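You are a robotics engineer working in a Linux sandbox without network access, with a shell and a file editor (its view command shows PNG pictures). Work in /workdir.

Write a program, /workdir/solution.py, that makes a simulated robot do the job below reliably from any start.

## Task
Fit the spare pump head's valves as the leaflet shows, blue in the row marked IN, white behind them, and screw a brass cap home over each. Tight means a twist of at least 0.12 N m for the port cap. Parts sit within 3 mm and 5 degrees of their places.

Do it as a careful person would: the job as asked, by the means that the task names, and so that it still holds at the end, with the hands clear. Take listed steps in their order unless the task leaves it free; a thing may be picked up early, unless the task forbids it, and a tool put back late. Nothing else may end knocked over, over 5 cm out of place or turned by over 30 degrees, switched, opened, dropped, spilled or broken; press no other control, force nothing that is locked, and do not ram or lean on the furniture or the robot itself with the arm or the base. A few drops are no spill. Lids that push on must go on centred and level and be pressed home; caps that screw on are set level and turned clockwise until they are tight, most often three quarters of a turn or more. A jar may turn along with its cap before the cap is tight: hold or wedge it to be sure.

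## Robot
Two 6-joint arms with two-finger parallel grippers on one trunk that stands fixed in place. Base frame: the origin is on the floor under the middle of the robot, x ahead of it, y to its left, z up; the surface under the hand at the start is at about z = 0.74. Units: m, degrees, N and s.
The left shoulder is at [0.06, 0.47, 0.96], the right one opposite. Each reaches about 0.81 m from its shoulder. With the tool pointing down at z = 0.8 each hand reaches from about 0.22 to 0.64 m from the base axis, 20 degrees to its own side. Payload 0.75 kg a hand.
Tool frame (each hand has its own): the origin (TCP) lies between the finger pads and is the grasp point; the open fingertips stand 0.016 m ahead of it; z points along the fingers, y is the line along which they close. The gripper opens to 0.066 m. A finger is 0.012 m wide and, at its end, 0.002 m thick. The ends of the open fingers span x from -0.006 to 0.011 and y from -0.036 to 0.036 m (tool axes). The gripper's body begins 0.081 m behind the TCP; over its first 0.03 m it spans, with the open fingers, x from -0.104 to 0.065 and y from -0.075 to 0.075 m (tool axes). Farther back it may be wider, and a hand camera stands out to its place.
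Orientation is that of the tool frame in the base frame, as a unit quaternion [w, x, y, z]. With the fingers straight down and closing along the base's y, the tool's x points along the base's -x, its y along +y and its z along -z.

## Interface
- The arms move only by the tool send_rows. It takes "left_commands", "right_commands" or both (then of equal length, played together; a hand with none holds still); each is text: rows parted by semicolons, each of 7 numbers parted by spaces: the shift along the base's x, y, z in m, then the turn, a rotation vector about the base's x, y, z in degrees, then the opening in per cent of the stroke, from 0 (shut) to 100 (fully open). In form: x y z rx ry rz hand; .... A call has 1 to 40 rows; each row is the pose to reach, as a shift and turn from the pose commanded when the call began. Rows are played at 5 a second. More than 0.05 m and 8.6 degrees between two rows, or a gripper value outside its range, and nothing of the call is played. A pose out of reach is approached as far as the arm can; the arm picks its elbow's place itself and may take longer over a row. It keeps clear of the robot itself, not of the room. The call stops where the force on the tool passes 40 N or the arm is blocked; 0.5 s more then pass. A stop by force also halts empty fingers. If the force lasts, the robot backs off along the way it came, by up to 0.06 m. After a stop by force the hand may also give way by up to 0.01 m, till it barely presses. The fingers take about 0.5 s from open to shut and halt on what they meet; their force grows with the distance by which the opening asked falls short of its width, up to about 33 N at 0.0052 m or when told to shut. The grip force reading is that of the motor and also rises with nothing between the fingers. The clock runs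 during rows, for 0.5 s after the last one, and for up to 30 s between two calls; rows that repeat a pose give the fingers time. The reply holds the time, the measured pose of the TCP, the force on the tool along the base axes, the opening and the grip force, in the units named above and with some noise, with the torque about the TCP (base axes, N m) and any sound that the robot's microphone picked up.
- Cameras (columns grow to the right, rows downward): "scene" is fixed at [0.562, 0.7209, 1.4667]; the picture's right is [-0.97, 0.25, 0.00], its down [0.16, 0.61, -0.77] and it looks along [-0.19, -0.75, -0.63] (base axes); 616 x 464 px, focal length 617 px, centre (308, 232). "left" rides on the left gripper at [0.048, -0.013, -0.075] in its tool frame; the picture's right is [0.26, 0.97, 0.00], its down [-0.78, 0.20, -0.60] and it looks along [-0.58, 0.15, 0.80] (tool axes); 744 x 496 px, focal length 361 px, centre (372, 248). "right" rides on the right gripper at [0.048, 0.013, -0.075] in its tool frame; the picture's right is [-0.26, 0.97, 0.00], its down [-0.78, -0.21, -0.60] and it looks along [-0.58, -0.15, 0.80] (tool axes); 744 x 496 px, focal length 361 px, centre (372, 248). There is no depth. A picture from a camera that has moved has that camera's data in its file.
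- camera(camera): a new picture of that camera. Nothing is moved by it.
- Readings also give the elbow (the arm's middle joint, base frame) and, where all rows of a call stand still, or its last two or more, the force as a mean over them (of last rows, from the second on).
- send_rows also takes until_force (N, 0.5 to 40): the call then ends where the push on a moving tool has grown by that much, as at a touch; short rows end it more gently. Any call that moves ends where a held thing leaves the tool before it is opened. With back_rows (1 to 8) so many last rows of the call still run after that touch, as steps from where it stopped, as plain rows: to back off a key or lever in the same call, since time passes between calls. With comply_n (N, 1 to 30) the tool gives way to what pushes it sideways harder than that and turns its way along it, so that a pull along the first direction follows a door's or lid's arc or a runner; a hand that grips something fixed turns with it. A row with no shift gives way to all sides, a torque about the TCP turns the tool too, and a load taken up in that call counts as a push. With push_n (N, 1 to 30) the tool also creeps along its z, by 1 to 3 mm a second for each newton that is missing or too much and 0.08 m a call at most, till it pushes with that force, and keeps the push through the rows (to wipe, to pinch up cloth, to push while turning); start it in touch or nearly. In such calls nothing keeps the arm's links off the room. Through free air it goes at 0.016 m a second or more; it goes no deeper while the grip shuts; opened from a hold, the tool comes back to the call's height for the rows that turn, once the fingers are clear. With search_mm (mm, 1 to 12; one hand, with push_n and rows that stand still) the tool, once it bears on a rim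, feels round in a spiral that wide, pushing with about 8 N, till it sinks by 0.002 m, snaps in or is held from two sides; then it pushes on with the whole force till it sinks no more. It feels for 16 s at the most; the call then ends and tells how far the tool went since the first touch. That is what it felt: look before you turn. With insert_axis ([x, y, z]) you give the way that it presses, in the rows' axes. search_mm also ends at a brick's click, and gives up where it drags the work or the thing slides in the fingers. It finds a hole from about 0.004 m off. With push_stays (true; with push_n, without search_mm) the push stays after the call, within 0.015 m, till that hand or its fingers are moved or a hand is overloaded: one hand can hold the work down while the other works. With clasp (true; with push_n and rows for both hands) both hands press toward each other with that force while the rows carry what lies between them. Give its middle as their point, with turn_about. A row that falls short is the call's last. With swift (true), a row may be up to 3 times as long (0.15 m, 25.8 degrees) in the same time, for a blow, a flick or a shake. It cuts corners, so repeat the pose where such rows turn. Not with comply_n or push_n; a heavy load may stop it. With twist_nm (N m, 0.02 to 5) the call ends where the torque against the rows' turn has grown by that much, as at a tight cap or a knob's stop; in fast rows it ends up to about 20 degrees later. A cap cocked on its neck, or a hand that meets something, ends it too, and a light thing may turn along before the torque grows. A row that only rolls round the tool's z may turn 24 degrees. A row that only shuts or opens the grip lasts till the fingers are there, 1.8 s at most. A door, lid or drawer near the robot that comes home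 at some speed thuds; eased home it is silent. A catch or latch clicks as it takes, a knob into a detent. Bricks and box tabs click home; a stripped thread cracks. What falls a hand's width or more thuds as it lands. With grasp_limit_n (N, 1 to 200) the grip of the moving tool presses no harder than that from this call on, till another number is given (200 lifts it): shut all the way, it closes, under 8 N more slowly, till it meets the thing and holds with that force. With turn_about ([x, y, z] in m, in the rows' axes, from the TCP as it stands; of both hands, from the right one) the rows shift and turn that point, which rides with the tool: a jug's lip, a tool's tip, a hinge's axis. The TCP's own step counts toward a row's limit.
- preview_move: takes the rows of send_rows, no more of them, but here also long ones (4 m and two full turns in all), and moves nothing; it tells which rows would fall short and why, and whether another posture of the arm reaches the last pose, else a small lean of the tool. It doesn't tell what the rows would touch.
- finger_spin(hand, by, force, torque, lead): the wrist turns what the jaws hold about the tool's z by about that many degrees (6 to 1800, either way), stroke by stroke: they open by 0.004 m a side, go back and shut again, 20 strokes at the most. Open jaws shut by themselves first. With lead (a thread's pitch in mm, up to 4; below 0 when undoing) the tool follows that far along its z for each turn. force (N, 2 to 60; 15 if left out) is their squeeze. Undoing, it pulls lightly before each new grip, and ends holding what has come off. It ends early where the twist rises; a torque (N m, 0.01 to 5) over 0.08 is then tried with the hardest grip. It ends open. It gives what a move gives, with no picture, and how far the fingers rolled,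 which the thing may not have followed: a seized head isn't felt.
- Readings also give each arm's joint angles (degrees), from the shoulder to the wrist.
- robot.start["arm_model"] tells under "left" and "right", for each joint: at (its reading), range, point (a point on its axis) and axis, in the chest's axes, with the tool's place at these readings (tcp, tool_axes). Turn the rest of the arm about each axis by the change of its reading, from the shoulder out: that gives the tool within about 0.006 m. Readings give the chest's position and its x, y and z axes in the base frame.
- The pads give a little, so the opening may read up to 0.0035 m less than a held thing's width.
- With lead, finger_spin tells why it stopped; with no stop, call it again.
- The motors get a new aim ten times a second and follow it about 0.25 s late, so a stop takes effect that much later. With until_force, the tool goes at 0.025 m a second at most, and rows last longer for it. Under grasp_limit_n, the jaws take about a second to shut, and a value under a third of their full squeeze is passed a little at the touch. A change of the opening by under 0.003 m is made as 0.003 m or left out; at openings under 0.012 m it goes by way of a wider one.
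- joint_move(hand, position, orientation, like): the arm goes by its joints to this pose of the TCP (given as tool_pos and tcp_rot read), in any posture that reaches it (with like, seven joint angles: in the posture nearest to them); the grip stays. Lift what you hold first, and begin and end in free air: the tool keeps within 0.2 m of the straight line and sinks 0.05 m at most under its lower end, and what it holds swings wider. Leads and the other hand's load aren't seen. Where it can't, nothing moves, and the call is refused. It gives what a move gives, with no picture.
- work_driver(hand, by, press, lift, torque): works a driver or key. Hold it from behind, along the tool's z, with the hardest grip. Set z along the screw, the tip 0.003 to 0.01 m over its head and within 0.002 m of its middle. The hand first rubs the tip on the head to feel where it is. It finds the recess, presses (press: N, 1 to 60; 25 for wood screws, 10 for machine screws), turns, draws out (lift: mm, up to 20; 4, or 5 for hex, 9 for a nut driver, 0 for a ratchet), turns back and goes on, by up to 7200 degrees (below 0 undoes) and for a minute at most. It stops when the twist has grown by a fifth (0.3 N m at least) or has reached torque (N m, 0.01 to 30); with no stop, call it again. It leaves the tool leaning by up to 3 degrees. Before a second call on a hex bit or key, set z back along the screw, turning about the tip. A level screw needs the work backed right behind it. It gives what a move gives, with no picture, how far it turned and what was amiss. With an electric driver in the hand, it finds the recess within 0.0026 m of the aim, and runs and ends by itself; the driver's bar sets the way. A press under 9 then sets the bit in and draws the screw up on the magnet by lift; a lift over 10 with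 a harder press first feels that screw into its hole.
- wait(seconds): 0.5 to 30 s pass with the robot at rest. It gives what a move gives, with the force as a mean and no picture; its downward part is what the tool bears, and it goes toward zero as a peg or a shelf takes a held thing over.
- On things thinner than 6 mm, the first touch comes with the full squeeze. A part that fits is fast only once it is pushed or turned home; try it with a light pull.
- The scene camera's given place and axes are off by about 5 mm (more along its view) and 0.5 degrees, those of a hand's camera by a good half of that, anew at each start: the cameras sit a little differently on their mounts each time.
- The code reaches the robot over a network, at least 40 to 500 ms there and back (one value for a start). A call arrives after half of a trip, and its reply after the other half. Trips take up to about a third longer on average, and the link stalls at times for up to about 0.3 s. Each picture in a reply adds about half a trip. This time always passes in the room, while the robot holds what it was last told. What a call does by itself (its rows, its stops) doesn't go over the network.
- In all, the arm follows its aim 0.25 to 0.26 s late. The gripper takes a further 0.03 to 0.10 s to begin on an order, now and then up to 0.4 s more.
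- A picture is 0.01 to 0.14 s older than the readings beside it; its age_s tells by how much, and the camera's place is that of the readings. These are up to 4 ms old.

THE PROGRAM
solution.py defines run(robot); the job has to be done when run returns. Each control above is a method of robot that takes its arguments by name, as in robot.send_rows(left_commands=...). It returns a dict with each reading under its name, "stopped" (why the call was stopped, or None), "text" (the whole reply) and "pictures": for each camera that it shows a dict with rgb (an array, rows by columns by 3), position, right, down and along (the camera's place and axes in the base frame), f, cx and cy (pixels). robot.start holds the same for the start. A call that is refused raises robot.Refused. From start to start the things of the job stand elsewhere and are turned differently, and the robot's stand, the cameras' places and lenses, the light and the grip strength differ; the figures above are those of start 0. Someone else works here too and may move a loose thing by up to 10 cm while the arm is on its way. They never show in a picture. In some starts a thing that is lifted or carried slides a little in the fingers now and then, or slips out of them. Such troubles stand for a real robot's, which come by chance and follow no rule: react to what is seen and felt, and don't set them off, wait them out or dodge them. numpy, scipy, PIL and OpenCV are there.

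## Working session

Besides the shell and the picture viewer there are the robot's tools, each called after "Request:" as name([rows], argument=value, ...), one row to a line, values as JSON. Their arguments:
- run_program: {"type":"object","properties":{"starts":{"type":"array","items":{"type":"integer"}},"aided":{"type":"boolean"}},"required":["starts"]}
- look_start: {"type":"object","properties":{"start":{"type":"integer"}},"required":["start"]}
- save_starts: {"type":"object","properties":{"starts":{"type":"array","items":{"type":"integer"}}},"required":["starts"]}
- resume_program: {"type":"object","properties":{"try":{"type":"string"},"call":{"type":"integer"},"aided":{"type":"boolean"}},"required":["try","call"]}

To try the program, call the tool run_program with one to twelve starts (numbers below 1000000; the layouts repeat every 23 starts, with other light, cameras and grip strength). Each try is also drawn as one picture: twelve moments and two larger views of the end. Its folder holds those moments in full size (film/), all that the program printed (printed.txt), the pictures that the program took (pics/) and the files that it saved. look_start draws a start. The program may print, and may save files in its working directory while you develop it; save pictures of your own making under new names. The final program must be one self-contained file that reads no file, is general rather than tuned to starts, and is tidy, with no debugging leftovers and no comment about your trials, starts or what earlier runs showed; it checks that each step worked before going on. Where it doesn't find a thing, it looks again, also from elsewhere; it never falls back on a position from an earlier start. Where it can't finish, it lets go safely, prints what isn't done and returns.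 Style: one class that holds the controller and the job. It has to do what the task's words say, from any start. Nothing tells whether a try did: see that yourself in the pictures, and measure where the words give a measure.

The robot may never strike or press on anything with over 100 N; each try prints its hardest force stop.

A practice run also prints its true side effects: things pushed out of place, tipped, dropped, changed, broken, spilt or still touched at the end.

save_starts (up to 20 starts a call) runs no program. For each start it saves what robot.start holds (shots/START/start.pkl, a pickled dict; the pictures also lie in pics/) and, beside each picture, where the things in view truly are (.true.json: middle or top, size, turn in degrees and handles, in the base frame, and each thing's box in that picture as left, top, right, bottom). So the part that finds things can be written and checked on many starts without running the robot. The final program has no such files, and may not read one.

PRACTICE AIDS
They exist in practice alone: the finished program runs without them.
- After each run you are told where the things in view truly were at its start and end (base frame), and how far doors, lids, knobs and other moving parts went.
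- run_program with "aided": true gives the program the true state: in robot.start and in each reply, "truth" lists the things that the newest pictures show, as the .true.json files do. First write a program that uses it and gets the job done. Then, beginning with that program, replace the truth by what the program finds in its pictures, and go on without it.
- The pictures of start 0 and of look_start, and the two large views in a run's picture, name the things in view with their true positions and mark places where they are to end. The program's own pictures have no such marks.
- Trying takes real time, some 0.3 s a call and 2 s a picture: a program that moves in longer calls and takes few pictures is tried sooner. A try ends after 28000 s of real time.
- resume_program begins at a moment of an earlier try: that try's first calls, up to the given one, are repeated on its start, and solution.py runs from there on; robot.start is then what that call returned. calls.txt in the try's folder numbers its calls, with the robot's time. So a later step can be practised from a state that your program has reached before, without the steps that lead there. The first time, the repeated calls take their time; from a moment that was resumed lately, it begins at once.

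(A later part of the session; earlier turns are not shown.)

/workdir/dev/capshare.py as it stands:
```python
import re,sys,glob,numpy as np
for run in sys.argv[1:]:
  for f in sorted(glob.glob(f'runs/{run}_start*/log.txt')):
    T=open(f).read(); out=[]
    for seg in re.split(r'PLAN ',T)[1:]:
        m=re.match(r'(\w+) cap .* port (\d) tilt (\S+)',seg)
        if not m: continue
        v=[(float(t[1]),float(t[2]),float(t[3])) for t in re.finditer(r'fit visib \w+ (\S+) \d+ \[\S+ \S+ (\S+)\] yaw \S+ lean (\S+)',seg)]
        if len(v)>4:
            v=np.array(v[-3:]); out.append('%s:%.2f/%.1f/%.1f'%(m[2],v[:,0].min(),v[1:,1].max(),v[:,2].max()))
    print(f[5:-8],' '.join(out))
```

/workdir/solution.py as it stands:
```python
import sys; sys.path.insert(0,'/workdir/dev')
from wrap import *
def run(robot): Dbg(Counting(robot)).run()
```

Request:
run_program(starts=[85,90,94,95,96,97,98,99,100,101,102,103])

```text
start 85: the program ran to its end; ended at 1131 s after 518 calls; force stops 0; side effects: none; picture: runs/033_start85/film.png
truly, at the start (base frame, m): inlet valve middle [0.576, 0.236, 0.753], turned -119.0 degrees; inlet valve middle [0.609, 0.168, 0.753], turned -108.0 degrees; inlet valve middle [0.671, 0.247, 0.753], turned 31.0 degrees; outlet valve middle [0.352, 0.003, 0.753], turned -151.0 degrees; outlet valve middle [0.408, -0.031, 0.753], turned -128.0 degrees; outlet valve middle [0.462, -0.078, 0.753], turned -96.0 degrees; port cap middle [0.446, 0.272, 0.751], turned -120.0 degrees; port cap middle [0.525, 0.259, 0.751], turned -136.0 degrees; port cap middle [0.363, 0.185, 0.751], turned -162.0 degrees; port cap middle [0.413, 0.225, 0.751], turned 51.0 degrees; port cap middle [0.34, 0.117, 0.751], turned 150.0 degrees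; port cap middle [0.312, 0.051, 0.751], turned -32.0 degrees; nozzle kit box middle [0.612, 0.301, 0.75], turned -42.0 degrees; brown mailer right inner wall middle [0.63, 0.411, 0.741], turned to -0.0 degrees (shut 90.0, open 0.0); brown mailer right wall top middle [0.654, 0.435, 0.741], turned to -0.0 degrees (shut 90.0, open 0.0); brown mailer right front ear middle [0.63, 0.526, 0.741], turned to -0.0 degrees (shut 90.0, open 0.0)
truly, at the end (base frame, m): port cap middle [0.452, 0.077, 0.784], turned -38.0 degrees; port cap middle [0.521, 0.076, 0.784], turned -113.0 degrees; port cap middle [0.486, 0.111, 0.784], turned -163.0 degrees; port cap middle [0.52, 0.145, 0.784], turned 100.0 degrees; port cap middle [0.555, 0.11, 0.784], turned -135.0 degrees; port cap middle [0.487, 0.042, 0.784], turned 6.0 degrees; tap lever middle [0.465, -0.418, 1.02], turned to -0.0 degrees (shut 0.0, open 90.0); nozzle kit box middle [0.612, 0.301, 0.75], turned -42.0 degrees
truly, parts that move: brown mailer right inner wall turns from 90 (shut) to 0 (open) degrees: -0 at the start, -0 to -0 on the way, -0 at the end; brown mailer right wall top turns from 90 (shut) to 0 (open) degrees: -0 at the start, -0 to -0 on the way, -0 at the end; brown mailer right front ear turns from 90 (shut) to 0 (open) degrees: -0 at the start, -0 to -0 on the way, -0 at the end; tap lever turns from 0 (shut) to 90 (open) degrees: -0 at the start, -0 to -0 on the way, -0 at the end; brown mailer right back ear turns from 90 (shut) to 0 (open) degrees: 0 at the start, 0 to 0 on the way, 0 at the end; brown mailer right lid wing turns from 90 (shut) to 0 (open) degrees: 0 at the start, 0 to 0 on the way, 0 at the end
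All six valves are fitted and all six caps are tight.

start 90: the program ran to its end; ended at 1126 s after 527 calls; force stops 0; side effects: none; picture: runs/033_start90/film.png
truly, at the start (base frame, m): inlet valve middle [0.626, 0.214, 0.753], turned -129.0 degrees; inlet valve middle [0.668, 0.128, 0.753], turned -34.0 degrees; inlet valve middle [0.703, 0.151, 0.753], turned -125.0 degrees; outlet valve middle [0.382, -0.011, 0.753], turned -146.0 degrees; outlet valve middle [0.435, -0.055, 0.753], turned -91.0 degrees; outlet valve middle [0.485, -0.079, 0.753], turned -67.0 degrees; port cap middle [0.453, 0.283, 0.751], turned 74.0 degrees; port cap middle [0.582, 0.237, 0.751], turned -137.0 degrees; port cap middle [0.47, 0.201, 0.751], turned -106.0 degrees; port cap middle [0.408, 0.153, 0.751], turned -50.0 degrees; port cap middle [0.438, 0.108, 0.751], turned -46.0 degrees; port cap middle [0.325, 0.173, 0.751], turned -145.0 degrees; leaflet middle [0.741, -0.074, 0.873], turned -131.0 degrees; tap lever middle [0.5, -0.453, 1.02], turned to -0.0 degrees (shut 0.0, open 90.0)
truly, at the end (base frame, m): port cap middle [0.521, 0.076, 0.784], turned 69.0 degrees; port cap middle [0.523, 0.007, 0.784], turned -92.0 degrees; port cap middle [0.556, 0.041, 0.784], turned -122.0 degrees; port cap middle [0.59, 0.074, 0.784], turned -65.0 degrees; port cap middle [0.555, 0.11, 0.784], turned -15.0 degrees; port cap middle [0.487, 0.042, 0.784], turned -170.0 degrees; tap lever middle [0.5, -0.453, 1.02], turned to -0.0 degrees (shut 0.0, open 90.0)
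truly, parts that move: tap lever turns from 0 (shut) to 90 (open) degrees: -0 at the start, -0 to -0 on the way, -0 at the end; brown mailer right inner wall turns from 90 (shut) to 0 (open) degrees: -0 at the start, -0 to -0 on the way, -0 at the end; brown mailer right wall top turns from 90 (shut) to 0 (open) degrees: -0 at the start, -0 to -0 on the way, -0 at the end; brown mailer right back ear turns from 90 (shut) to 0 (open) degrees: 0 at the start, 0 to 0 on the way, 0 at the end; brown mailer right lid wing turns from 90 (shut) to 0 (open) degrees: 0 at the start, 0 to 0 on the way, 0 at the end; brown mailer right outer wall turns from 90 (shut) to 0 (open) degrees: -0 at the start, -0 to -0 on the way, -0 at the end
All six valves are fitted and all six caps are tight.

start 94: the program ran to its end; ended at 1194 s after 547 calls; force stops 0; side effects: none; picture: runs/033_start94/film.png
truly, at the start (base frame, m): inlet valve middle [0.578, 0.18, 0.753], turned 4.0 degrees; inlet valve middle [0.611, 0.146, 0.753], turned 8.0 degrees; inlet valve middle [0.656, 0.119, 0.753], turned -67.0 degrees; outlet valve middle [0.324, -0.034, 0.753], turned -53.0 degrees; outlet valve middle [0.386, -0.095, 0.753], turned -105.0 degrees; outlet valve middle [0.442, -0.104, 0.753], turned -91.0 degrees; port cap middle [0.4, 0.172, 0.751], turned -118.0 degrees; port cap middle [0.525, 0.215, 0.751], turned -159.0 degrees; port cap middle [0.478, 0.148, 0.751], turned -135.0 degrees; port cap middle [0.398, 0.087, 0.751], turned -108.0 degrees; port cap middle [0.335, 0.056, 0.751], turned 107.0 degrees; port cap middle [0.257, 0.073, 0.751], turned 134.0 degrees; nozzle kit box middle [0.612, 0.23, 0.75], turned -42.0 degrees; brown mailer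 right inner wall middle [0.63, 0.341, 0.741], turned to -0.0 degrees (shut 90.0, open 0.0); brown mailer right wall top middle [0.654, 0.365, 0.741], turned to -0.0 degrees (shut 90.0, open 0.0)
truly, at the end (base frame, m): port cap middle [0.521, 0.005, 0.784], turned -128.0 degrees; port cap middle [0.486, 0.04, 0.784], turned -145.0 degrees; port cap middle [0.555, 0.039, 0.784], turned -70.0 degrees; port cap middle [0.452, 0.007, 0.784], turned -85.0 degrees; port cap middle [0.487, -0.029, 0.784], turned 136.0 degrees; port cap middle [0.52, 0.074, 0.784], turned -135.0 degrees; tap lever middle [0.465, -0.489, 1.02], turned to -0.0 degrees (shut 0.0, open 90.0)
truly, parts that move: brown mailer right inner wall turns from 90 (shut) to 0 (open) degrees: -0 at the start, -0 to -0 on the way, -0 at the end; brown mailer right wall top turns from 90 (shut) to 0 (open) degrees: -0 at the start, -0 to -0 on the way, -0 at the end; brown mailer right back ear turns from 90 (shut) to 0 (open) degrees: 0 at the start, 0 to 0 on the way, 0 at the end; brown mailer right lid wing turns from 90 (shut) to 0 (open) degrees: 0 at the start, 0 to 0 on the way, 0 at the end; brown mailer right outer wall turns from 90 (shut) to 0 (open) degrees: -0 at the start, -0 to -0 on the way, -0 at the end; tap lever turns from 0 (shut) to 90 (open) degrees: -0 at the start, -0 to -0 on the way, -0 at the end
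All six valves are fitted and all six caps are tight.

start 95: the program ran to its end; ended at 1005 s after 521 calls; force stops 1, the hardest at 40 N; side effects: none; picture: runs/033_start95/film.png
truly, at the start (base frame, m): inlet valve middle [0.476, 0.141, 0.753], turned 35.0 degrees; inlet valve middle [0.627, 0.116, 0.753], turned -119.0 degrees; inlet valve middle [0.66, 0.156, 0.753], turned -111.0 degrees; outlet valve middle [0.353, -0.058, 0.753], turned -119.0 degrees; outlet valve middle [0.395, -0.097, 0.753], turned -88.0 degrees; outlet valve middle [0.554, -0.123, 0.753], turned -81.0 degrees; port cap middle [0.394, 0.189, 0.751], turned -109.0 degrees; port cap middle [0.501, 0.212, 0.751], turned -157.0 degrees; port cap middle [0.416, 0.131, 0.751], turned 132.0 degrees; port cap middle [0.368, 0.109, 0.751], turned -136.0 degrees; port cap middle [0.313, 0.071, 0.751], turned -117.0 degrees; port cap middle [0.313, -0.012, 0.751], turned -120.0 degrees; nozzle kit box middle [0.612, 0.23, 0.75], turned -42.0 degrees; brown mailer right inner wall middle [0.63, 0.34, 0.741], turned to -0.0 degrees (shut 90.0, open 0.0); brown mailer right wall top middle [0.654, 0.364, 0.741], turned to -0.0 degrees (shut 90.0, open 0.0); brown mailer right front ear middle [0.63, 0.455, 0.741], turned to -0.0 degrees (shut 90.0, open 0.0)
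truly, at the end (base frame, m): port cap middle [0.487, -0.029, 0.784], turned -151.0 degrees; port cap middle [0.452, 0.006, 0.784], turned -145.0 degrees; port cap middle [0.555, 0.039, 0.784], turned 108.0 degrees; port cap middle [0.52, 0.074, 0.784], turned -137.0 degrees; port cap middle [0.521, 0.005, 0.784], turned 0.0 degrees; port cap middle [0.486, 0.04, 0.784], turned -50.0 degrees; tap lever middle [0.465, -0.489, 1.02], turned to -0.0 degrees (shut 0.0, open 90.0)
truly, parts that move: brown mailer right inner wall turns from 90 (shut) to 0 (open) degrees: -0 at the start, -0 to -0 on the way, -0 at the end; brown mailer right wall top turns from 90 (shut) to 0 (open) degrees: -0 at the start, -0 to -0 on the way, -0 at the end; brown mailer right front ear turns from 90 (shut) to 0 (open) degrees: -0 at the start, -0 to -0 on the way, -0 at the end; tap lever turns from 0 (shut) to 90 (open) degrees: -0 at the start, -0 to -0 on the way, -0 at the end; brown mailer right back ear turns from 90 (shut) to 0 (open) degrees: 0 at the start, 0 to 0 on the way, 0 at the end; brown mailer right lid wing turns from 90 (shut) to 0 (open) degrees: 0 at the start, 0 to 0 on the way, 0 at the end; brown mailer right outer wall turns from 90 (shut) to 0 (open) degrees: -0 at the start, -0 to -0 on the way, -0 at the end
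All six valves are fitted and all six caps are tight.

start 96: the program ran to its end; ended at 1161 s after 549 calls; force stops 0; side effects: none; picture: runs/033_start96/film.png
truly, at the start (base frame, m): inlet valve middle [0.406, 0.248, 0.753], turned -151.0 degrees; inlet valve middle [0.517, 0.245, 0.753], turned -119.0 degrees; inlet valve middle [0.531, 0.194, 0.753], turned -89.0 degrees; outlet valve middle [0.3, 0.03, 0.753], turned -167.0 degrees; outlet valve middle [0.341, -0.007, 0.753], turned -111.0 degrees; outlet valve middle [0.369, -0.038, 0.753], turned -61.0 degrees; port cap middle [0.47, 0.288, 0.751], turned -140.0 degrees; port cap middle [0.342, 0.226, 0.751], turned -50.0 degrees; port cap middle [0.412, 0.173, 0.751], turned -147.0 degrees; port cap middle [0.328, 0.155, 0.751], turned -164.0 degrees; port cap middle [0.3, 0.101, 0.751], turned -135.0 degrees; port cap middle [0.236, 0.044, 0.751], turned -122.0 degrees; brown mailer right front ear middle [0.595, 0.491, 0.741], turned to -0.0 degrees (shut 90.0, open 0.0); brown mailer right inner wall middle [0.595, 0.376, 0.741], turned to -0.0 degrees (shut 90.0, open 0.0); brown mailer right wall top middle [0.619, 0.4, 0.741], turned to -0.0 degrees (shut 90.0, open 0.0); leaflet middle [0.662, -0.043, 0.873], turned -136.0 degrees
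truly, at the end (base frame, m): port cap middle [0.452, 0.006, 0.784], turned -85.0 degrees; port cap middle [0.52, 0.074, 0.784], turned 45.0 degrees; port cap middle [0.486, 0.04, 0.784], turned -52.0 degrees; port cap middle [0.45, 0.076, 0.784], turned -45.0 degrees; port cap middle [0.416, 0.042, 0.784], turned -42.0 degrees; port cap middle [0.484, 0.11, 0.784], turned -12.0 degrees; tap lever middle [0.429, -0.454, 1.02], turned to -0.0 degrees (shut 0.0, open 90.0); nozzle kit box middle [0.576, 0.265, 0.75], turned -42.0 degrees; brown mailer right inner wall middle [0.595, 0.376, 0.741], turned to -0.0 degrees (shut 90.0, open 0.0)
truly, parts that move: brown mailer right front ear turns from 90 (shut) to 0 (open) degrees: -0 at the start, -0 to -0 on the way, -0 at the end; brown mailer right inner wall turns from 90 (shut) to 0 (open) degrees: -0 at the start, -0 to -0 on the way, -0 at the end; brown mailer right wall top turns from 90 (shut) to 0 (open) degrees: -0 at the start, -0 to -0 on the way, -0 at the end; brown mailer right outer wall turns from 90 (shut) to 0 (open) degrees: -0 at the start, -0 to -0 on the way, -0 at the end; brown mailer right back ear turns from 90 (shut) to 0 (open) degrees: 0 at the start, 0 to 0 on the way, 0 at the end; tap lever turns from 0 (shut) to 90 (open) degrees: -0 at the start, -0 to -0 on the way, -0 at the end
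All six valves are fitted and all six caps are tight.

start 97: the program ran to its end; ended at 1150 s after 565 calls; force stops 0; side effects: none; picture: runs/033_start97/film.png
truly, at the start (base frame, m): inlet valve middle [0.53, 0.221, 0.753], turned -130.0 degrees; inlet valve middle [0.567, 0.143, 0.753], turned -117.0 degrees; inlet valve middle [0.645, 0.099, 0.753], turned -111.0 degrees; outlet valve middle [0.363, -0.044, 0.753], turned -147.0 degrees; outlet valve middle [0.403, -0.098, 0.753], turned -108.0 degrees; outlet valve middle [0.459, -0.14, 0.753], turned -76.0 degrees; port cap middle [0.462, 0.247, 0.751], turned -148.0 degrees; port cap middle [0.454, 0.183, 0.751], turned -141.0 degrees; port cap middle [0.432, 0.128, 0.751], turned -138.0 degrees; port cap middle [0.38, 0.11, 0.751], turned -121.0 degrees; port cap middle [0.319, 0.07, 0.751], turned -136.0 degrees; port cap middle [0.283, 0.022, 0.751], turned 150.0 degrees; brown mailer right inner wall middle [0.63, 0.34, 0.741], turned to -0.0 degrees (shut 90.0, open 0.0); nozzle kit box middle [0.612, 0.23, 0.75], turned -42.0 degrees; brown mailer right wall top middle [0.654, 0.364, 0.741], turned to -0.0 degrees (shut 90.0, open 0.0); brown mailer right front ear middle [0.63, 0.455, 0.741], turned to -0.0 degrees (shut 90.0, open 0.0)
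truly, at the end (base frame, m): port cap middle [0.487, -0.029, 0.784], turned -88.0 degrees; port cap middle [0.521, 0.005, 0.784], turned -90.0 degrees; port cap middle [0.52, 0.074, 0.784], turned -135.0 degrees; port cap middle [0.555, 0.039, 0.784], turned -130.0 degrees; port cap middle [0.452, 0.006, 0.784], turned -84.0 degrees; port cap middle [0.486, 0.04, 0.784], turned -108.0 degrees; tap lever middle [0.465, -0.489, 1.02], turned to -0.0 degrees (shut 0.0, open 90.0)
truly, parts that move: brown mailer right inner wall turns from 90 (shut) to 0 (open) degrees: -0 at the start, -0 to -0 on the way, -0 at the end; brown mailer right wall top turns from 90 (shut) to 0 (open) degrees: -0 at the start, -0 to -0 on the way, -0 at the end; brown mailer right front ear turns from 90 (shut) to 0 (open) degrees: -0 at the start, -0 to -0 on the way, -0 at the end; tap lever turns from 0 (shut) to 90 (open) degrees: -0 at the start, -0 to -0 on the way, -0 at the end; brown mailer right outer wall turns from 90 (shut) to 0 (open) degrees: -0 at the start, -0 to -0 on the way, -0 at the end
All six valves are fitted and all six caps are tight.

start 98: the program ran to its end; ended at 1039 s after 534 calls; force stops 0; side effects: none; picture: runs/033_start98/film.png
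truly, at the start (base frame, m): inlet valve middle [0.565, 0.165, 0.753], turned 41.0 degrees; inlet valve middle [0.637, 0.13, 0.753], turned -138.0 degrees; inlet valve middle [0.664, 0.087, 0.753], turned -91.0 degrees; outlet valve middle [0.36, -0.043, 0.753], turned -147.0 degrees; outlet valve middle [0.4, -0.086, 0.753], turned -120.0 degrees; outlet valve middle [0.447, -0.127, 0.753], turned -61.0 degrees; port cap middle [0.414, 0.25, 0.751], turned -102.0 degrees; port cap middle [0.488, 0.203, 0.751], turned -160.0 degrees; port cap middle [0.448, 0.153, 0.751], turned -153.0 degrees; port cap middle [0.363, 0.119, 0.751], turned -116.0 degrees; port cap middle [0.315, 0.062, 0.751], turned -127.0 degrees; port cap middle [0.327, -0.01, 0.751], turned -125.0 degrees; nozzle kit box middle [0.612, 0.23, 0.75], turned -42.0 degrees; brown mailer right inner wall middle [0.63, 0.34, 0.741], turned to -0.0 degrees (shut 90.0, open 0.0); brown mailer right wall top middle [0.654, 0.364, 0.741], turned to -0.0 degrees (shut 90.0, open 0.0); brown mailer right front ear middle [0.63, 0.455, 0.741], turned to -0.0 degrees (shut 90.0, open 0.0)
truly, at the end (base frame, m): port cap middle [0.487, -0.029, 0.784], turned -151.0 degrees; port cap middle [0.521, 0.005, 0.784], turned 151.0 degrees; port cap middle [0.452, 0.006, 0.784], turned -144.0 degrees; port cap middle [0.555, 0.039, 0.784], turned -132.0 degrees; port cap middle [0.52, 0.074, 0.784], turned -75.0 degrees; port cap middle [0.486, 0.04, 0.784], turned -49.0 degrees; tap lever middle [0.465, -0.489, 1.02], turned to -0.0 degrees (shut 0.0, open 90.0)
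truly, parts that move: brown mailer right inner wall turns from 90 (shut) to 0 (open) degrees: -0 at the start, -0 to -0 on the way, -0 at the end; brown mailer right wall top turns from 90 (shut) to 0 (open) degrees: -0 at the start, -0 to -0 on the way, -0 at the end; brown mailer right front ear turns from 90 (shut) to 0 (open) degrees: -0 at the start, -0 to -0 on the way, -0 at the end; tap lever turns from 0 (shut) to 90 (open) degrees: -0 at the start, -0 to -0 on the way, -0 at the end; brown mailer right lid wing turns from 90 (shut) to 0 (open) degrees: 0 at the start, 0 to 0 on the way, 0 at the end; brown mailer right back ear turns from 90 (shut) to 0 (open) degrees: 0 at the start, 0 to 0 on the way, 0 at the end
Setback: a white valve has moved.
All six valves are fitted and all six caps are tight.

start 99: the program ran to its end; ended at 1119 s after 585 calls; force stops 0; side effects: none; picture: runs/033_start99/film.png
truly, at the start (base frame, m): inlet valve middle [0.47, 0.171, 0.753], turned -135.0 degrees; inlet valve middle [0.592, 0.144, 0.753], turned -142.0 degrees; inlet valve middle [0.625, 0.116, 0.753], turned -84.0 degrees; outlet valve middle [0.345, -0.014, 0.753], turned -115.0 degrees; outlet valve middle [0.559, -0.081, 0.753], turned -101.0 degrees; outlet valve middle [0.485, -0.152, 0.753], turned -105.0 degrees; port cap middle [0.441, 0.233, 0.751], turned -172.0 degrees; port cap middle [0.515, 0.204, 0.751], turned -133.0 degrees; port cap middle [0.438, 0.131, 0.751], turned 137.0 degrees; port cap middle [0.391, 0.102, 0.751], turned -133.0 degrees; port cap middle [0.334, 0.054, 0.751], turned -99.0 degrees; port cap middle [0.289, 0.019, 0.751], turned -116.0 degrees; nozzle kit box middle [0.612, 0.23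, 0.75], turned -42.0 degrees; leaflet middle [0.728, -0.133, 0.873], turned -139.0 degrees; brown mailer right inner wall middle [0.63, 0.341, 0.741], turned to -0.0 degrees (shut 90.0, open 0.0); brown mailer right wall top middle [0.654, 0.365, 0.741], turned to -0.0 degrees (shut 90.0, open 0.0)
truly, at the end (base frame, m): port cap middle [0.487, -0.029, 0.784], turned 151.0 degrees; port cap middle [0.52, 0.074, 0.784], turned -137.0 degrees; port cap middle [0.555, 0.039, 0.784], turned 108.0 degrees; port cap middle [0.486, 0.04, 0.784], turned -51.0 degrees; port cap middle [0.521, 0.005, 0.784], turned 1.0 degrees; port cap middle [0.452, 0.007, 0.784], turned -86.0 degrees; tap lever middle [0.465, -0.489, 1.02], turned to -0.0 degrees (shut 0.0, open 90.0)
truly, parts that move: brown mailer right inner wall turns from 90 (shut) to 0 (open) degrees: -0 at the start, -0 to -0 on the way, -0 at the end; brown mailer right wall top turns from 90 (shut) to 0 (open) degrees: -0 at the start, -0 to -0 on the way, -0 at the end; tap lever turns from 0 (shut) to 90 (open) degrees: -0 at the start, -0 to -0 on the way, -0 at the end; brown mailer right lid wing turns from 90 (shut) to 0 (open) degrees: 0 at the start, 0 to 0 on the way, 0 at the end; brown mailer right back ear turns from 90 (shut) to 0 (open) degrees: 0 at the start, 0 to 0 on the way, 0 at the end; brown mailer right outer wall turns from 90 (shut) to 0 (open) degrees: -0 at the start, -0 to -0 on the way, -0 at the end
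Setback: the left arm was stopped: stopped in row 5 (left hand): the held thing left the tool; the commanded pose is now the measured one.
Setback: a cap does not stand where it did.
All six valves are fitted and all six caps are tight.

start 100: the program ran to its end; ended at 1053 s after 537 calls; force stops 0; side effects: none; picture: runs/033_start100/film.png
truly, at the start (base frame, m): inlet valve middle [0.474, 0.268, 0.753], turned -150.0 degrees; inlet valve middle [0.579, 0.221, 0.753], turned -117.0 degrees; inlet valve middle [0.587, 0.152, 0.753], turned -110.0 degrees; outlet valve middle [0.309, 0.03, 0.753], turned 117.0 degrees; outlet valve middle [0.338, -0.009, 0.753], turned -122.0 degrees; outlet valve middle [0.385, -0.052, 0.753], turned -101.0 degrees; port cap middle [0.394, 0.319, 0.751], turned -134.0 degrees; port cap middle [0.297, 0.218, 0.751], turned -142.0 degrees; port cap middle [0.422, 0.231, 0.751], turned -147.0 degrees; port cap middle [0.326, 0.168, 0.751], turned 115.0 degrees; port cap middle [0.262, 0.118, 0.751], turned -138.0 degrees; port cap middle [0.232, 0.051, 0.751], turned -131.0 degrees; leaflet middle [0.631, -0.035, 0.873], turned -135.0 degrees; nozzle kit box middle [0.541, 0.301, 0.75], turned -42.0 degrees; brown mailer right inner wall middle [0.559, 0.411, 0.741], turned to -0.0 degrees (shut 90.0, open 0.0); brown mailer right wall top middle [0.583, 0.435, 0.741], turned to -0.0 degrees (shut 90.0, open 0.0)
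truly, at the end (base frame, m): port cap middle [0.415, 0.111, 0.784], turned -165.0 degrees; port cap middle [0.484, 0.11, 0.784], turned 164.0 degrees; port cap middle [0.45, 0.076, 0.784], turned -44.0 degrees; port cap middle [0.449, 0.145, 0.784], turned 104.0 degrees; port cap middle [0.381, 0.077, 0.784], turned 18.0 degrees; port cap middle [0.416, 0.042, 0.784], turned 35.0 degrees; tap lever middle [0.394, -0.418, 1.02], turned to -0.0 degrees (shut 0.0, open 90.0); nozzle kit box middle [0.541, 0.301, 0.75], turned -42.0 degrees; brown mailer right inner wall middle [0.559, 0.411, 0.741], turned to -0.0 degrees (shut 90.0, open 0.0); brown mailer right wall top middle [0.583, 0.435, 0.741], turned to -0.0 degrees (shut 90.0, open 0.0)
truly, parts that move: brown mailer right inner wall turns from 90 (shut) to 0 (open) degrees: -0 at the start, -0 to -0 on the way, -0 at the end; brown mailer right wall top turns from 90 (shut) to 0 (open) degrees: -0 at the start, -0 to -0 on the way, -0 at the end; tap lever turns from 0 (shut) to 90 (open) degrees: -0 at the start, -0 to -0 on the way, -0 at the end; brown mailer right lid wing turns from 90 (shut) to 0 (open) degrees: 0 at the start, 0 to 0 on the way, 0 at the end
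All six valves are fitted and all six caps are tight.

start 101: the program ran to its end; ended at 1109 s after 526 calls; force stops 0; side effects: none; picture: runs/033_start101/film.png
truly, at the start (base frame, m): inlet valve middle [0.382, 0.232, 0.753], turned 68.0 degrees; inlet valve middle [0.522, 0.305, 0.753], turned -88.0 degrees; inlet valve middle [0.631, 0.2, 0.753], turned -76.0 degrees; outlet valve middle [0.324, 0.043, 0.753], turned 0.0 degrees; outlet valve middle [0.353, -0.002, 0.753], turned -114.0 degrees; outlet valve middle [0.404, -0.027, 0.753], turned -65.0 degrees; port cap middle [0.381, 0.3, 0.751], turned -129.0 degrees; port cap middle [0.48, 0.328, 0.751], turned -143.0 degrees; port cap middle [0.415, 0.265, 0.751], turned -126.0 degrees; port cap middle [0.337, 0.203, 0.751], turned -158.0 degrees; port cap middle [0.281, 0.166, 0.751], turned -131.0 degrees; port cap middle [0.315, 0.122, 0.751], turned -108.0 degrees; leaflet middle [0.66, -0.013, 0.873], turned -140.0 degrees; nozzle kit box middle [0.576, 0.336, 0.75], turned -42.0 degrees; brown mailer right inner wall middle [0.595, 0.446, 0.741], turned to -0.0 degrees (shut 90.0, open 0.0); tap lever middle [0.429, -0.383, 1.02], turned to -0.0 degrees (shut 0.0, open 90.0)
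truly, at the end (base frame, m): port cap middle [0.52, 0.145, 0.784], turned -76.0 degrees; port cap middle [0.486, 0.111, 0.784], turned -104.0 degrees; port cap middle [0.45, 0.146, 0.784], turned -45.0 degrees; port cap middle [0.452, 0.077, 0.784], turned -39.0 degrees; port cap middle [0.416, 0.112, 0.784], turned 21.0 degrees; port cap middle [0.484, 0.18, 0.784], turned -17.0 degrees; tap lever middle [0.429, -0.383, 1.02], turned to -0.0 degrees (shut 0.0, open 90.0); nozzle kit box middle [0.576, 0.336, 0.75], turned -42.0 degrees
truly, parts that move: brown mailer right inner wall turns from 90 (shut) to 0 (open) degrees: -0 at the start, -0 to -0 on the way, -0 at the end; tap lever turns from 0 (shut) to 90 (open) degrees: -0 at the start, -0 to -0 on the way, -0 at the end; brown mailer right lid wing turns from 90 (shut) to 0 (open) degrees: 0 at the start, 0 to 0 on the way, 0 at the end; brown mailer right wall top turns from 90 (shut) to 0 (open) degrees: -0 at the start, -0 to -0 on the way, -0 at the end; brown mailer right outer wall turns from 90 (shut) to 0 (open) degrees: -0 at the start, -0 to -0 on the way, -0 at the end
Setback: a blue valve has moved.
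All six valves are fitted and all six caps are tight.

start 102: the program ran to its end; ended at 1387 s after 599 calls; force stops 0; side effects: none; picture: runs/033_start102/film.png
truly, at the start (base frame, m): inlet valve middle [0.538, 0.22, 0.753], turned 70.0 degrees; inlet valve middle [0.574, 0.162, 0.753], turned -96.0 degrees; inlet valve middle [0.687, 0.122, 0.753], turned -97.0 degrees; outlet valve middle [0.351, -0.069, 0.753], turned -132.0 degrees; outlet valve middle [0.36, -0.027, 0.753], turned -132.0 degrees; outlet valve middle [0.483, -0.131, 0.753], turned -117.0 degrees; port cap middle [0.45, 0.227, 0.751], turned -126.0 degrees; port cap middle [0.353, 0.146, 0.751], turned -154.0 degrees; port cap middle [0.466, 0.171, 0.751], turned -137.0 degrees; port cap middle [0.406, 0.085, 0.751], turned -148.0 degrees; port cap middle [0.315, 0.097, 0.751], turned 147.0 degrees; port cap middle [0.288, 0.051, 0.751], turned -121.0 degrees; nozzle kit box middle [0.612, 0.23, 0.75], turned -42.0 degrees; brown mailer right inner wall middle [0.63, 0.341, 0.741], turned to -0.0 degrees (shut 90.0, open 0.0); brown mailer right wall top middle [0.654, 0.365, 0.741], turned to -0.0 degrees (shut 90.0, open 0.0); brown mailer right front ear middle [0.63, 0.456, 0.741], turned to -0.0 degrees (shut 90.0, open 0.0)
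truly, at the end (base frame, m): port cap middle [0.52, 0.074, 0.784], turned -137.0 degrees; port cap middle [0.487, -0.029, 0.784], turned -91.0 degrees; port cap middle [0.486, 0.04, 0.784], turned -111.0 degrees; port cap middle [0.521, 0.005, 0.784], turned -62.0 degrees; port cap middle [0.452, 0.007, 0.784], turned 94.0 degrees; port cap middle [0.555, 0.039, 0.784], turned 110.0 degrees; tap lever middle [0.465, -0.489, 1.02], turned to -0.0 degrees (shut 0.0, open 90.0)
truly, parts that move: brown mailer right inner wall turns from 90 (shut) to 0 (open) degrees: -0 at the start, -0 to -0 on the way, -0 at the end; brown mailer right wall top turns from 90 (shut) to 0 (open) degrees: -0 at the start, -0 to -0 on the way, -0 at the end; brown mailer right front ear turns from 90 (shut) to 0 (open) degrees: -0 at the start, -0 to -0 on the way, -0 at the end; tap lever turns from 0 (shut) to 90 (open) degrees: -0 at the start, -0 to -0 on the way, -0 at the end; brown mailer right lid wing turns from 90 (shut) to 0 (open) degrees: 0 at the start, 0 to 0 on the way, 0 at the end; brown mailer right back ear turns from 90 (shut) to 0 (open) degrees: 0 at the start, 0 to 0 on the way, 0 at the end; brown mailer right outer wall turns from 90 (shut) to 0 (open) degrees: -0 at the start, -0 to -0 on the way, -0 at the end; brown mailer lid turns from 90 (shut) to 0 (open) degrees: -0 at the start, -0 to -0 on the way, -0 at the end
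Setback: the left arm was stopped: stopped in row 5 (left hand): the held thing left the tool; the commanded pose is now the measured one.
All six valves are fitted and all six caps are tight.

start 103: the program ran to its end; ended at 1586 s after 701 calls; force stops 0; side effects: none; picture: runs/033_start103/film.png
truly, at the start (base frame, m): inlet valve middle [0.487, 0.239, 0.753], turned -109.0 degrees; inlet valve middle [0.601, 0.164, 0.753], turned -138.0 degrees; inlet valve middle [0.623, 0.107, 0.753], turned -63.0 degrees; outlet valve middle [0.333, -0.031, 0.753], turned -144.0 degrees; outlet valve middle [0.377, -0.068, 0.753], turned 45.0 degrees; outlet valve middle [0.413, -0.109, 0.753], turned -89.0 degrees; port cap middle [0.413, 0.273, 0.751], turned 168.0 degrees; port cap middle [0.445, 0.199, 0.751], turned -132.0 degrees; port cap middle [0.382, 0.174, 0.751], turned -123.0 degrees; port cap middle [0.326, 0.149, 0.751], turned -125.0 degrees; port cap middle [0.302, 0.089, 0.751], turned -129.0 degrees; port cap middle [0.254, 0.175, 0.751], turned -111.0 degrees; nozzle kit box middle [0.576, 0.265, 0.75], turned -42.0 degrees; leaflet middle [0.686, -0.082, 0.873], turned -128.0 degrees; brown mailer right inner wall middle [0.595, 0.376, 0.741], turned to -0.0 degrees (shut 90.0, open 0.0); brown mailer right wall top middle [0.619, 0.4, 0.741], turned to -0.0 degrees (shut 90.0, open 0.0)
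truly, at the end (base frame, m): port cap middle [0.52, 0.074, 0.784], turned 134.0 degrees; port cap middle [0.452, 0.006, 0.784], turned -146.0 degrees; port cap middle [0.486, 0.04, 0.784], turned -110.0 degrees; port cap middle [0.484, 0.11, 0.784], turned -137.0 degrees; port cap middle [0.45, 0.076, 0.784], turned -46.0 degrees; port cap middle [0.416, 0.042, 0.784], turned -139.0 degrees; tap lever middle [0.429, -0.454, 1.02], turned to -0.0 degrees (shut 0.0, open 90.0); nozzle kit box middle [0.576, 0.265, 0.75], turned -42.0 degrees; brown mailer right inner wall middle [0.595, 0.376, 0.741], turned to -0.0 degrees (shut 90.0, open 0.0)
truly, parts that move: brown mailer right inner wall turns from 90 (shut) to 0 (open) degrees: -0 at the start, -0 to -0 on the way, -0 at the end; brown mailer right wall top turns from 90 (shut) to 0 (open) degrees: -0 at the start, -0 to -0 on the way, -0 at the end; tap lever turns from 0 (shut) to 90 (open) degrees: -0 at the start, -0 to -0 on the way, -0 at the end; brown mailer right lid wing turns from 90 (shut) to 0 (open) degrees: 0 at the start, 0 to 0 on the way, 0 at the end; brown mailer right back ear turns from 90 (shut) to 0 (open) degrees: 0 at the start, 0 to 0 on the way, 0 at the end; brown mailer lid turns from 90 (shut) to 0 (open) degrees: -0 at the start, -0 to -0 on the way, -0 at the end; brown mailer tuck flap turns from 90 (shut) to 0 (open) degrees: -0 at the start, -0 to -0 on the way, -0 at the end; brown mailer back wall turns from 90 (shut) to 0 (open) degrees: -0 at the start, -0 to -0 on the way, -0 at the end
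Setback: a blue valve has moved.
Setback: the left arm was stopped: stopped in row 6 (left hand): the held thing left the tool; the commanded pose is now the measured one.
Setback: a cap does not stand where it did.
Setback: a cap is not where it was left.
Setback: a cap is not where it was left.
Setback: a cap does not stand where it did.
All six valves are fitted and all six caps are tight.
```

```bash
cd /workdir; cp dev/main.py solution.py; cp dev/main.py dev/good_033.py; python3 dev/capshare.py 033; grep -n "STOP" runs/033_start95/log.txt | grep -v "torque grew" | cut -c1-220; n=$(grep -n "STOP" runs/033_start95/log.txt | grep -v "torque grew" | head -1 | cut -d: -f1); sed -n "$((n-8)),$((n+5))p" runs/033_start95/log.txt | grep -v miss | cut -c1-150
```

```text
033_start100 3:0.77/32.4/0.9 4:0.78/33.1/0.6 5:0.74/33.0/0.4 0:0.73/32.5/0.9 1:0.80/32.8/0.2 2:0.75/32.8/0.2
033_start101 3:0.61/32.3/1.0 4:0.53/33.1/0.7 5:0.65/32.4/0.7 0:0.62/32.2/1.0 1:0.60/32.9/0.6 2:0.63/34.0/0.3
033_start102 3:0.80/32.8/0.2 4:0.79/32.8/0.1 5:0.83/32.6/0.3 0:0.71/32.6/0.7 1:0.79/32.8/0.2 2:0.68/32.7/0.5
033_start103 3:0.70/32.3/0.8 4:0.67/32.4/1.1 5:0.66/32.1/0.9 0:0.65/32.3/1.0 1:0.63/33.0/0.6 2:0.60/32.8/0.7
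033_start85 3:0.67/32.4/1.1 4:0.66/32.6/0.7 5:0.68/32.6/0.3 0:0.64/32.5/1.2 1:0.71/32.6/0.5 2:0.65/34.1/0.3
033_start90 3:0.73/32.5/0.2 4:0.74/32.6/0.2 5:0.71/32.6/0.6 0:0.67/32.5/1.2 1:0.72/32.7/0.5 2:0.73/34.2/0.5
033_start94 3:0.66/32.9/0.8 4:0.70/32.7/0.3 5:0.80/32.8/0.4 0:0.64/32.3/0.9 1:0.60/32.7/0.6 2:0.60/32.8/0.4
033_start95 3:0.72/32.5/0.3 4:0.72/32.7/0.1 5:0.75/32.4/0.4 0:0.70/32.7/0.9 1:0.75/32.9/0.4 2:0.71/32.4/1.0
033_start96 3:0.71/32.8/0.6 4:0.77/33.1/0.9 5:0.75/32.3/0.6 0:0.69/33.1/0.7 1:0.74/32.9/0.6 2:0.71/32.9/0.5
033_start97 3:0.75/32.5/0.3 4:0.75/32.8/0.2 5:0.76/32.6/0.3 0:0.69/32.6/0.9 1:0.72/32.9/0.3 2:0.71/32.4/0.9
033_start98 3:0.70/32.4/0.3 4:0.74/32.7/0.2 5:0.68/32.6/0.4 0:0.66/32.6/1.0 1:0.74/32.8/0.4 2:0.64/32.3/1.0
033_start99 3:0.75/32.7/0.3 4:0.78/32.9/0.2 5:0.79/32.7/0.3 0:0.73/32.7/0.5 1:0.79/32.7/0.2 2:0.73/32.8/0.4
335: 175 #121    l  5 tip [-47.8 24.8 52.8] h123.5 t27.2 w21.1 F [6.4 -6.6 1.4] Tz 0.06 STOP stopped in row 5 (left hand): the force on the tool passed its limit at 40 N (the readings are from after the stop); the comman
 172 #118    l  10 tip [-47.5 23.4 63.6] h123.8 t26.7 w21.3 F [-9.8 8.7 1.8] Tz 0.06
 172 #119   look 40
 172 #119   sight True 0.57 166 [-0.0 0.0 -0.0 0.1 0.1 0.1]
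 172 #119   fit edges True 0.70 100 [-47.3 23.4 63.6] yaw 123.8 lean 0.0 moved [-0.0 0.0 0.0 -0.1 0.0 -0.1]
 172 #119   fit edges True 0.70 100 [-47.3 23.4 63.6] yaw 123.8 lean 0.1 moved [-0.1 0.0 0.0 -0.1 0.0 -0.1]
 174 #120    l  1 tip [-47.8 24.9 62.1] h123.8 t26.9 w21.3 F [13.3 -12.4 -3.5] Tz 0.0
 175 #121    l  5 tip [-47.8 24.8 52.8] h123.5 t27.2 w21.1 F [6.4 -6.6 1.4] Tz 0.06 STOP stopped in row 5 (left hand): the force on the tool passed it
 178 #122    l  8 tip [-47.9 24.5 52.6] h63.9 t27.3 w21.1 F [-15.5 11.8 6.1] Tz 0.07 stops so far: 1, the hardest at 40 N
 180 #123    l  8 tip [-47.2 23.5 49.4] h123.8 t26.7 w37.1 F [-11.4 11.8 1.5] Tz -0.02 stops so far: 1, the hardest at 40 N
 180 #124   look 41
 180 #124   sight True 0.61 146 [-0.0 -0.0 -0.0 0.1 0.1 0.1]
```

```bash
cd /workdir; grep -E "SETBACK|EXAMINE|SEIZE|SETDOWN|SURVEYED|END|PLAN" runs/033_start103/log.txt | cut -c1-140 | sed -n '8,200p' | awk '{print}' | tail -70
```

```text
 121 #65 EXAMINE cap False 0.22 1.00 [-369.0 -220.0 14.0] lean 51 low 5.6 False
 126 #67 EXAMINE cap False 0.19 1.02 [-369.0 20.0 14.0] lean 6 low 10.5 False
 130 #69 EXAMINE cap False 0.17 1.01 [-364.5 -40.0 14.0] lean 12 low 8.3 False
 165 #85 SURVEYED 10 []
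 165 #85 PLAN left blue valve [-170.1 -23.6] port 2 tilt 24.0 pick 142 place 129 cost 0.00
 194 #101 PLAN left white valve [157.3 78.9] port 5 tilt 33.0 pick 76 place 55 cost 0.23
 216 #116 PLAN left white valve [157.6 -33.5] port 4 tilt 15.0 pick 73 place 89 cost 0.16
 221 #118 EXAMINE white valve True 0.66 0.96 [158.8 -33.4 13.0] lean 3 low 1.9 True
 244 #135 PLAN left white valve [152.7 24.2] port 3 tilt 18.0 pick 75 place 129 cost 0.02
 249 #137 EXAMINE white valve True 0.65 0.95 [153.0 24.6 13.0] lean 3 low 1.8 True
 272 #154 PLAN left cap [68.2 -232.8] port 3 tilt 18.0 pick 23 place 89 cost 0.08
 292 #164 SETBACK : stopped in row 6 (left hand): the held thing left the tool @ transfer>set_cap>raise_over>travel>follow
 311 #174 SURVEYED 6 []
 311 #174 PLAN left cap [-113.6 -190.0] port 3 tilt 24.0 pick 186 place 119 cost 0.05
 500 #246 PLAN left cap [-21.2 -142.8] port 4 tilt 21.0 pick 137 place 114 cost 0.08
 679 #312 PLAN left cap [-83.0 -115.9] port 5 tilt 15.0 pick 114 place 80 cost 0.09
 850 #384 PLAN left cap [54.1 -179.3] port 0 tilt 12.0 pick 116 place 89 cost 0.11
 854 #386 EXAMINE cap True 0.62 1.05 [53.2 -181.7 10.9] lean 179 low -3.0 False
 854 #386 SETBACK a cap does not stand where it did @ transfer>fetch
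 870 #394 SURVEYED 3 []
 874 #396 EXAMINE cap True 0.67 1.06 [52.6 -181.8 11.1] lean 178 low -3.7 False
 874 #396 SEIZE left cap h35 t-27 strain 0.0 cost 6.0
 899 #410 SETDOWN [-130.5 -143.7 14.2] lean 119
 903 #412 EXAMINE cap True 0.48 0.84 [-134.2 -142.1 14.8] lean 59 low -7.0 False
 903 #412 SEIZE left cap h70 t33 strain 0.0 cost 0.5
 935 #429 SETDOWN [-166.4 -177.8 14.5] lean 9
 939 #431 EXAMINE cap False 0.29 0.78 [-166.4 -177.8 14.5] lean 8 low -11.4 False
 939 #431 SETBACK a cap is not where it was left @ rescue
 962 #443 EXAMINE cap True 0.53 0.79 [-173.6 -196.3 13.7] lean 106 low -4.0 False
 962 #443 SURVEYED 3 []
 965 #445 EXAMINE cap True 0.51 0.75 [-174.8 -194.3 13.6] lean 107 low -3.2 False
 965 #445 SEIZE left cap h-10 t9 strain 0.0 cost 4.5
 990 #459 SETDOWN [-76.0 -164.8 12.3] lean 65
 994 #461 EXAMINE cap False 0.16 -0.05 [-76.0 -164.8 12.3] lean 107 low -8.8 False
 994 #461 SETBACK a cap is not where it was left @ rescue
1008 #469 SURVEYED 3 []
1008 #469 PLAN left cap [33.9 -159.3] port 0 tilt 18.0 pick 134 place 89 cost 0.07
1013 #471 EXAMINE cap True 0.64 1.05 [34.1 -160.1 11.0] lean 3 low -3.2 True
1183 #540 PLAN left cap [95.4 -137.0] port 1 tilt 12.0 pick 67 place 119 cost 0.07
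1359 #605 PLAN left cap [-53.4 -181.5] port 2 tilt 18.0 pick 147 place 124 cost 0.07
1363 #607 EXAMINE cap True 0.59 1.05 [-51.0 -182.0 14.7] lean 56 low -3.3 False
1363 #607 SETBACK a cap does not stand where it did @ transfer>fetch
1377 #615 SURVEYED 1 []
1382 #617 EXAMINE cap True 0.57 0.97 [-53.2 -182.0 14.7] lean 56 low -3.6 False
1382 #617 SEIZE left cap h-5 t9 strain 0.0 cost 0.6
1405 #629 SETDOWN [14.2 -126.4 11.5] lean 7
1409 #631 EXAMINE cap True 0.74 1.01 [12.9 -125.6 11.0] lean 3 low -1.4 True
1409 #631 PLAN left cap [12.9 -125.6] port 2 tilt 9.0 pick 28 place 24 cost 0.05
1586 #701 END 6
```

```bash
cd /workdir; cmp solution.py dev/main.py && echo same; grep -nE "open\(|pickle|truth|/workdir|imwrite|sys\.path" solution.py; grep -nE "^\s*#" solution.py | cut -c1-140; sed -n 1,22p solution.py; awk 'length>120' solution.py | wc -l
```

```text
same
414:# A part is held at "hold" above its base when it stands and at "waist" when it has fallen. It comes to rest at one
415:# of the leans in "rests", and "tips" are the greatest leans from which it surely falls to each but the last.
690:    # ---- The arms' model
773:    # ---- Moving
882:    # ---- Choosing stances
1037:    # ---- Looking
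1256:    # ---- Taking parts and putting them down
1361:    # ---- Fitting parts
1497:    # ---- The job
"""Fits the spare pump head's six valves and screws a brass cap home over each.

Places are kept in the pump head's frame: the origin on the bench under its middle, x along the rows of ports and y
away from the robot. A stance is the place of the fingertips, the heading that the tool leans towards, and its tilt.
The arms are soft and their readings are off, so each arm's model is corrected whenever its camera sees the head.
"""
import itertools
from collections import namedtuple
from types import SimpleNamespace

import cv2
import numpy as np
from scipy import ndimage, optimize

MM, RAD = 0.001, np.pi / 180
UP = np.array([0.0, 0, 1])

BENCH_HEIGHT = 0.74
RIM = 40 * MM
PLATE = np.array([97, 69]) * MM
PORTS = np.array([[x, y, 0] for y in (-25, 25) for x in (-48, 0, 48)]) * MM
VALVE_BODY = ((9.7, 0.2, 3), (10, 6, 9.6), (7.45, 9.7, 25))
0
```

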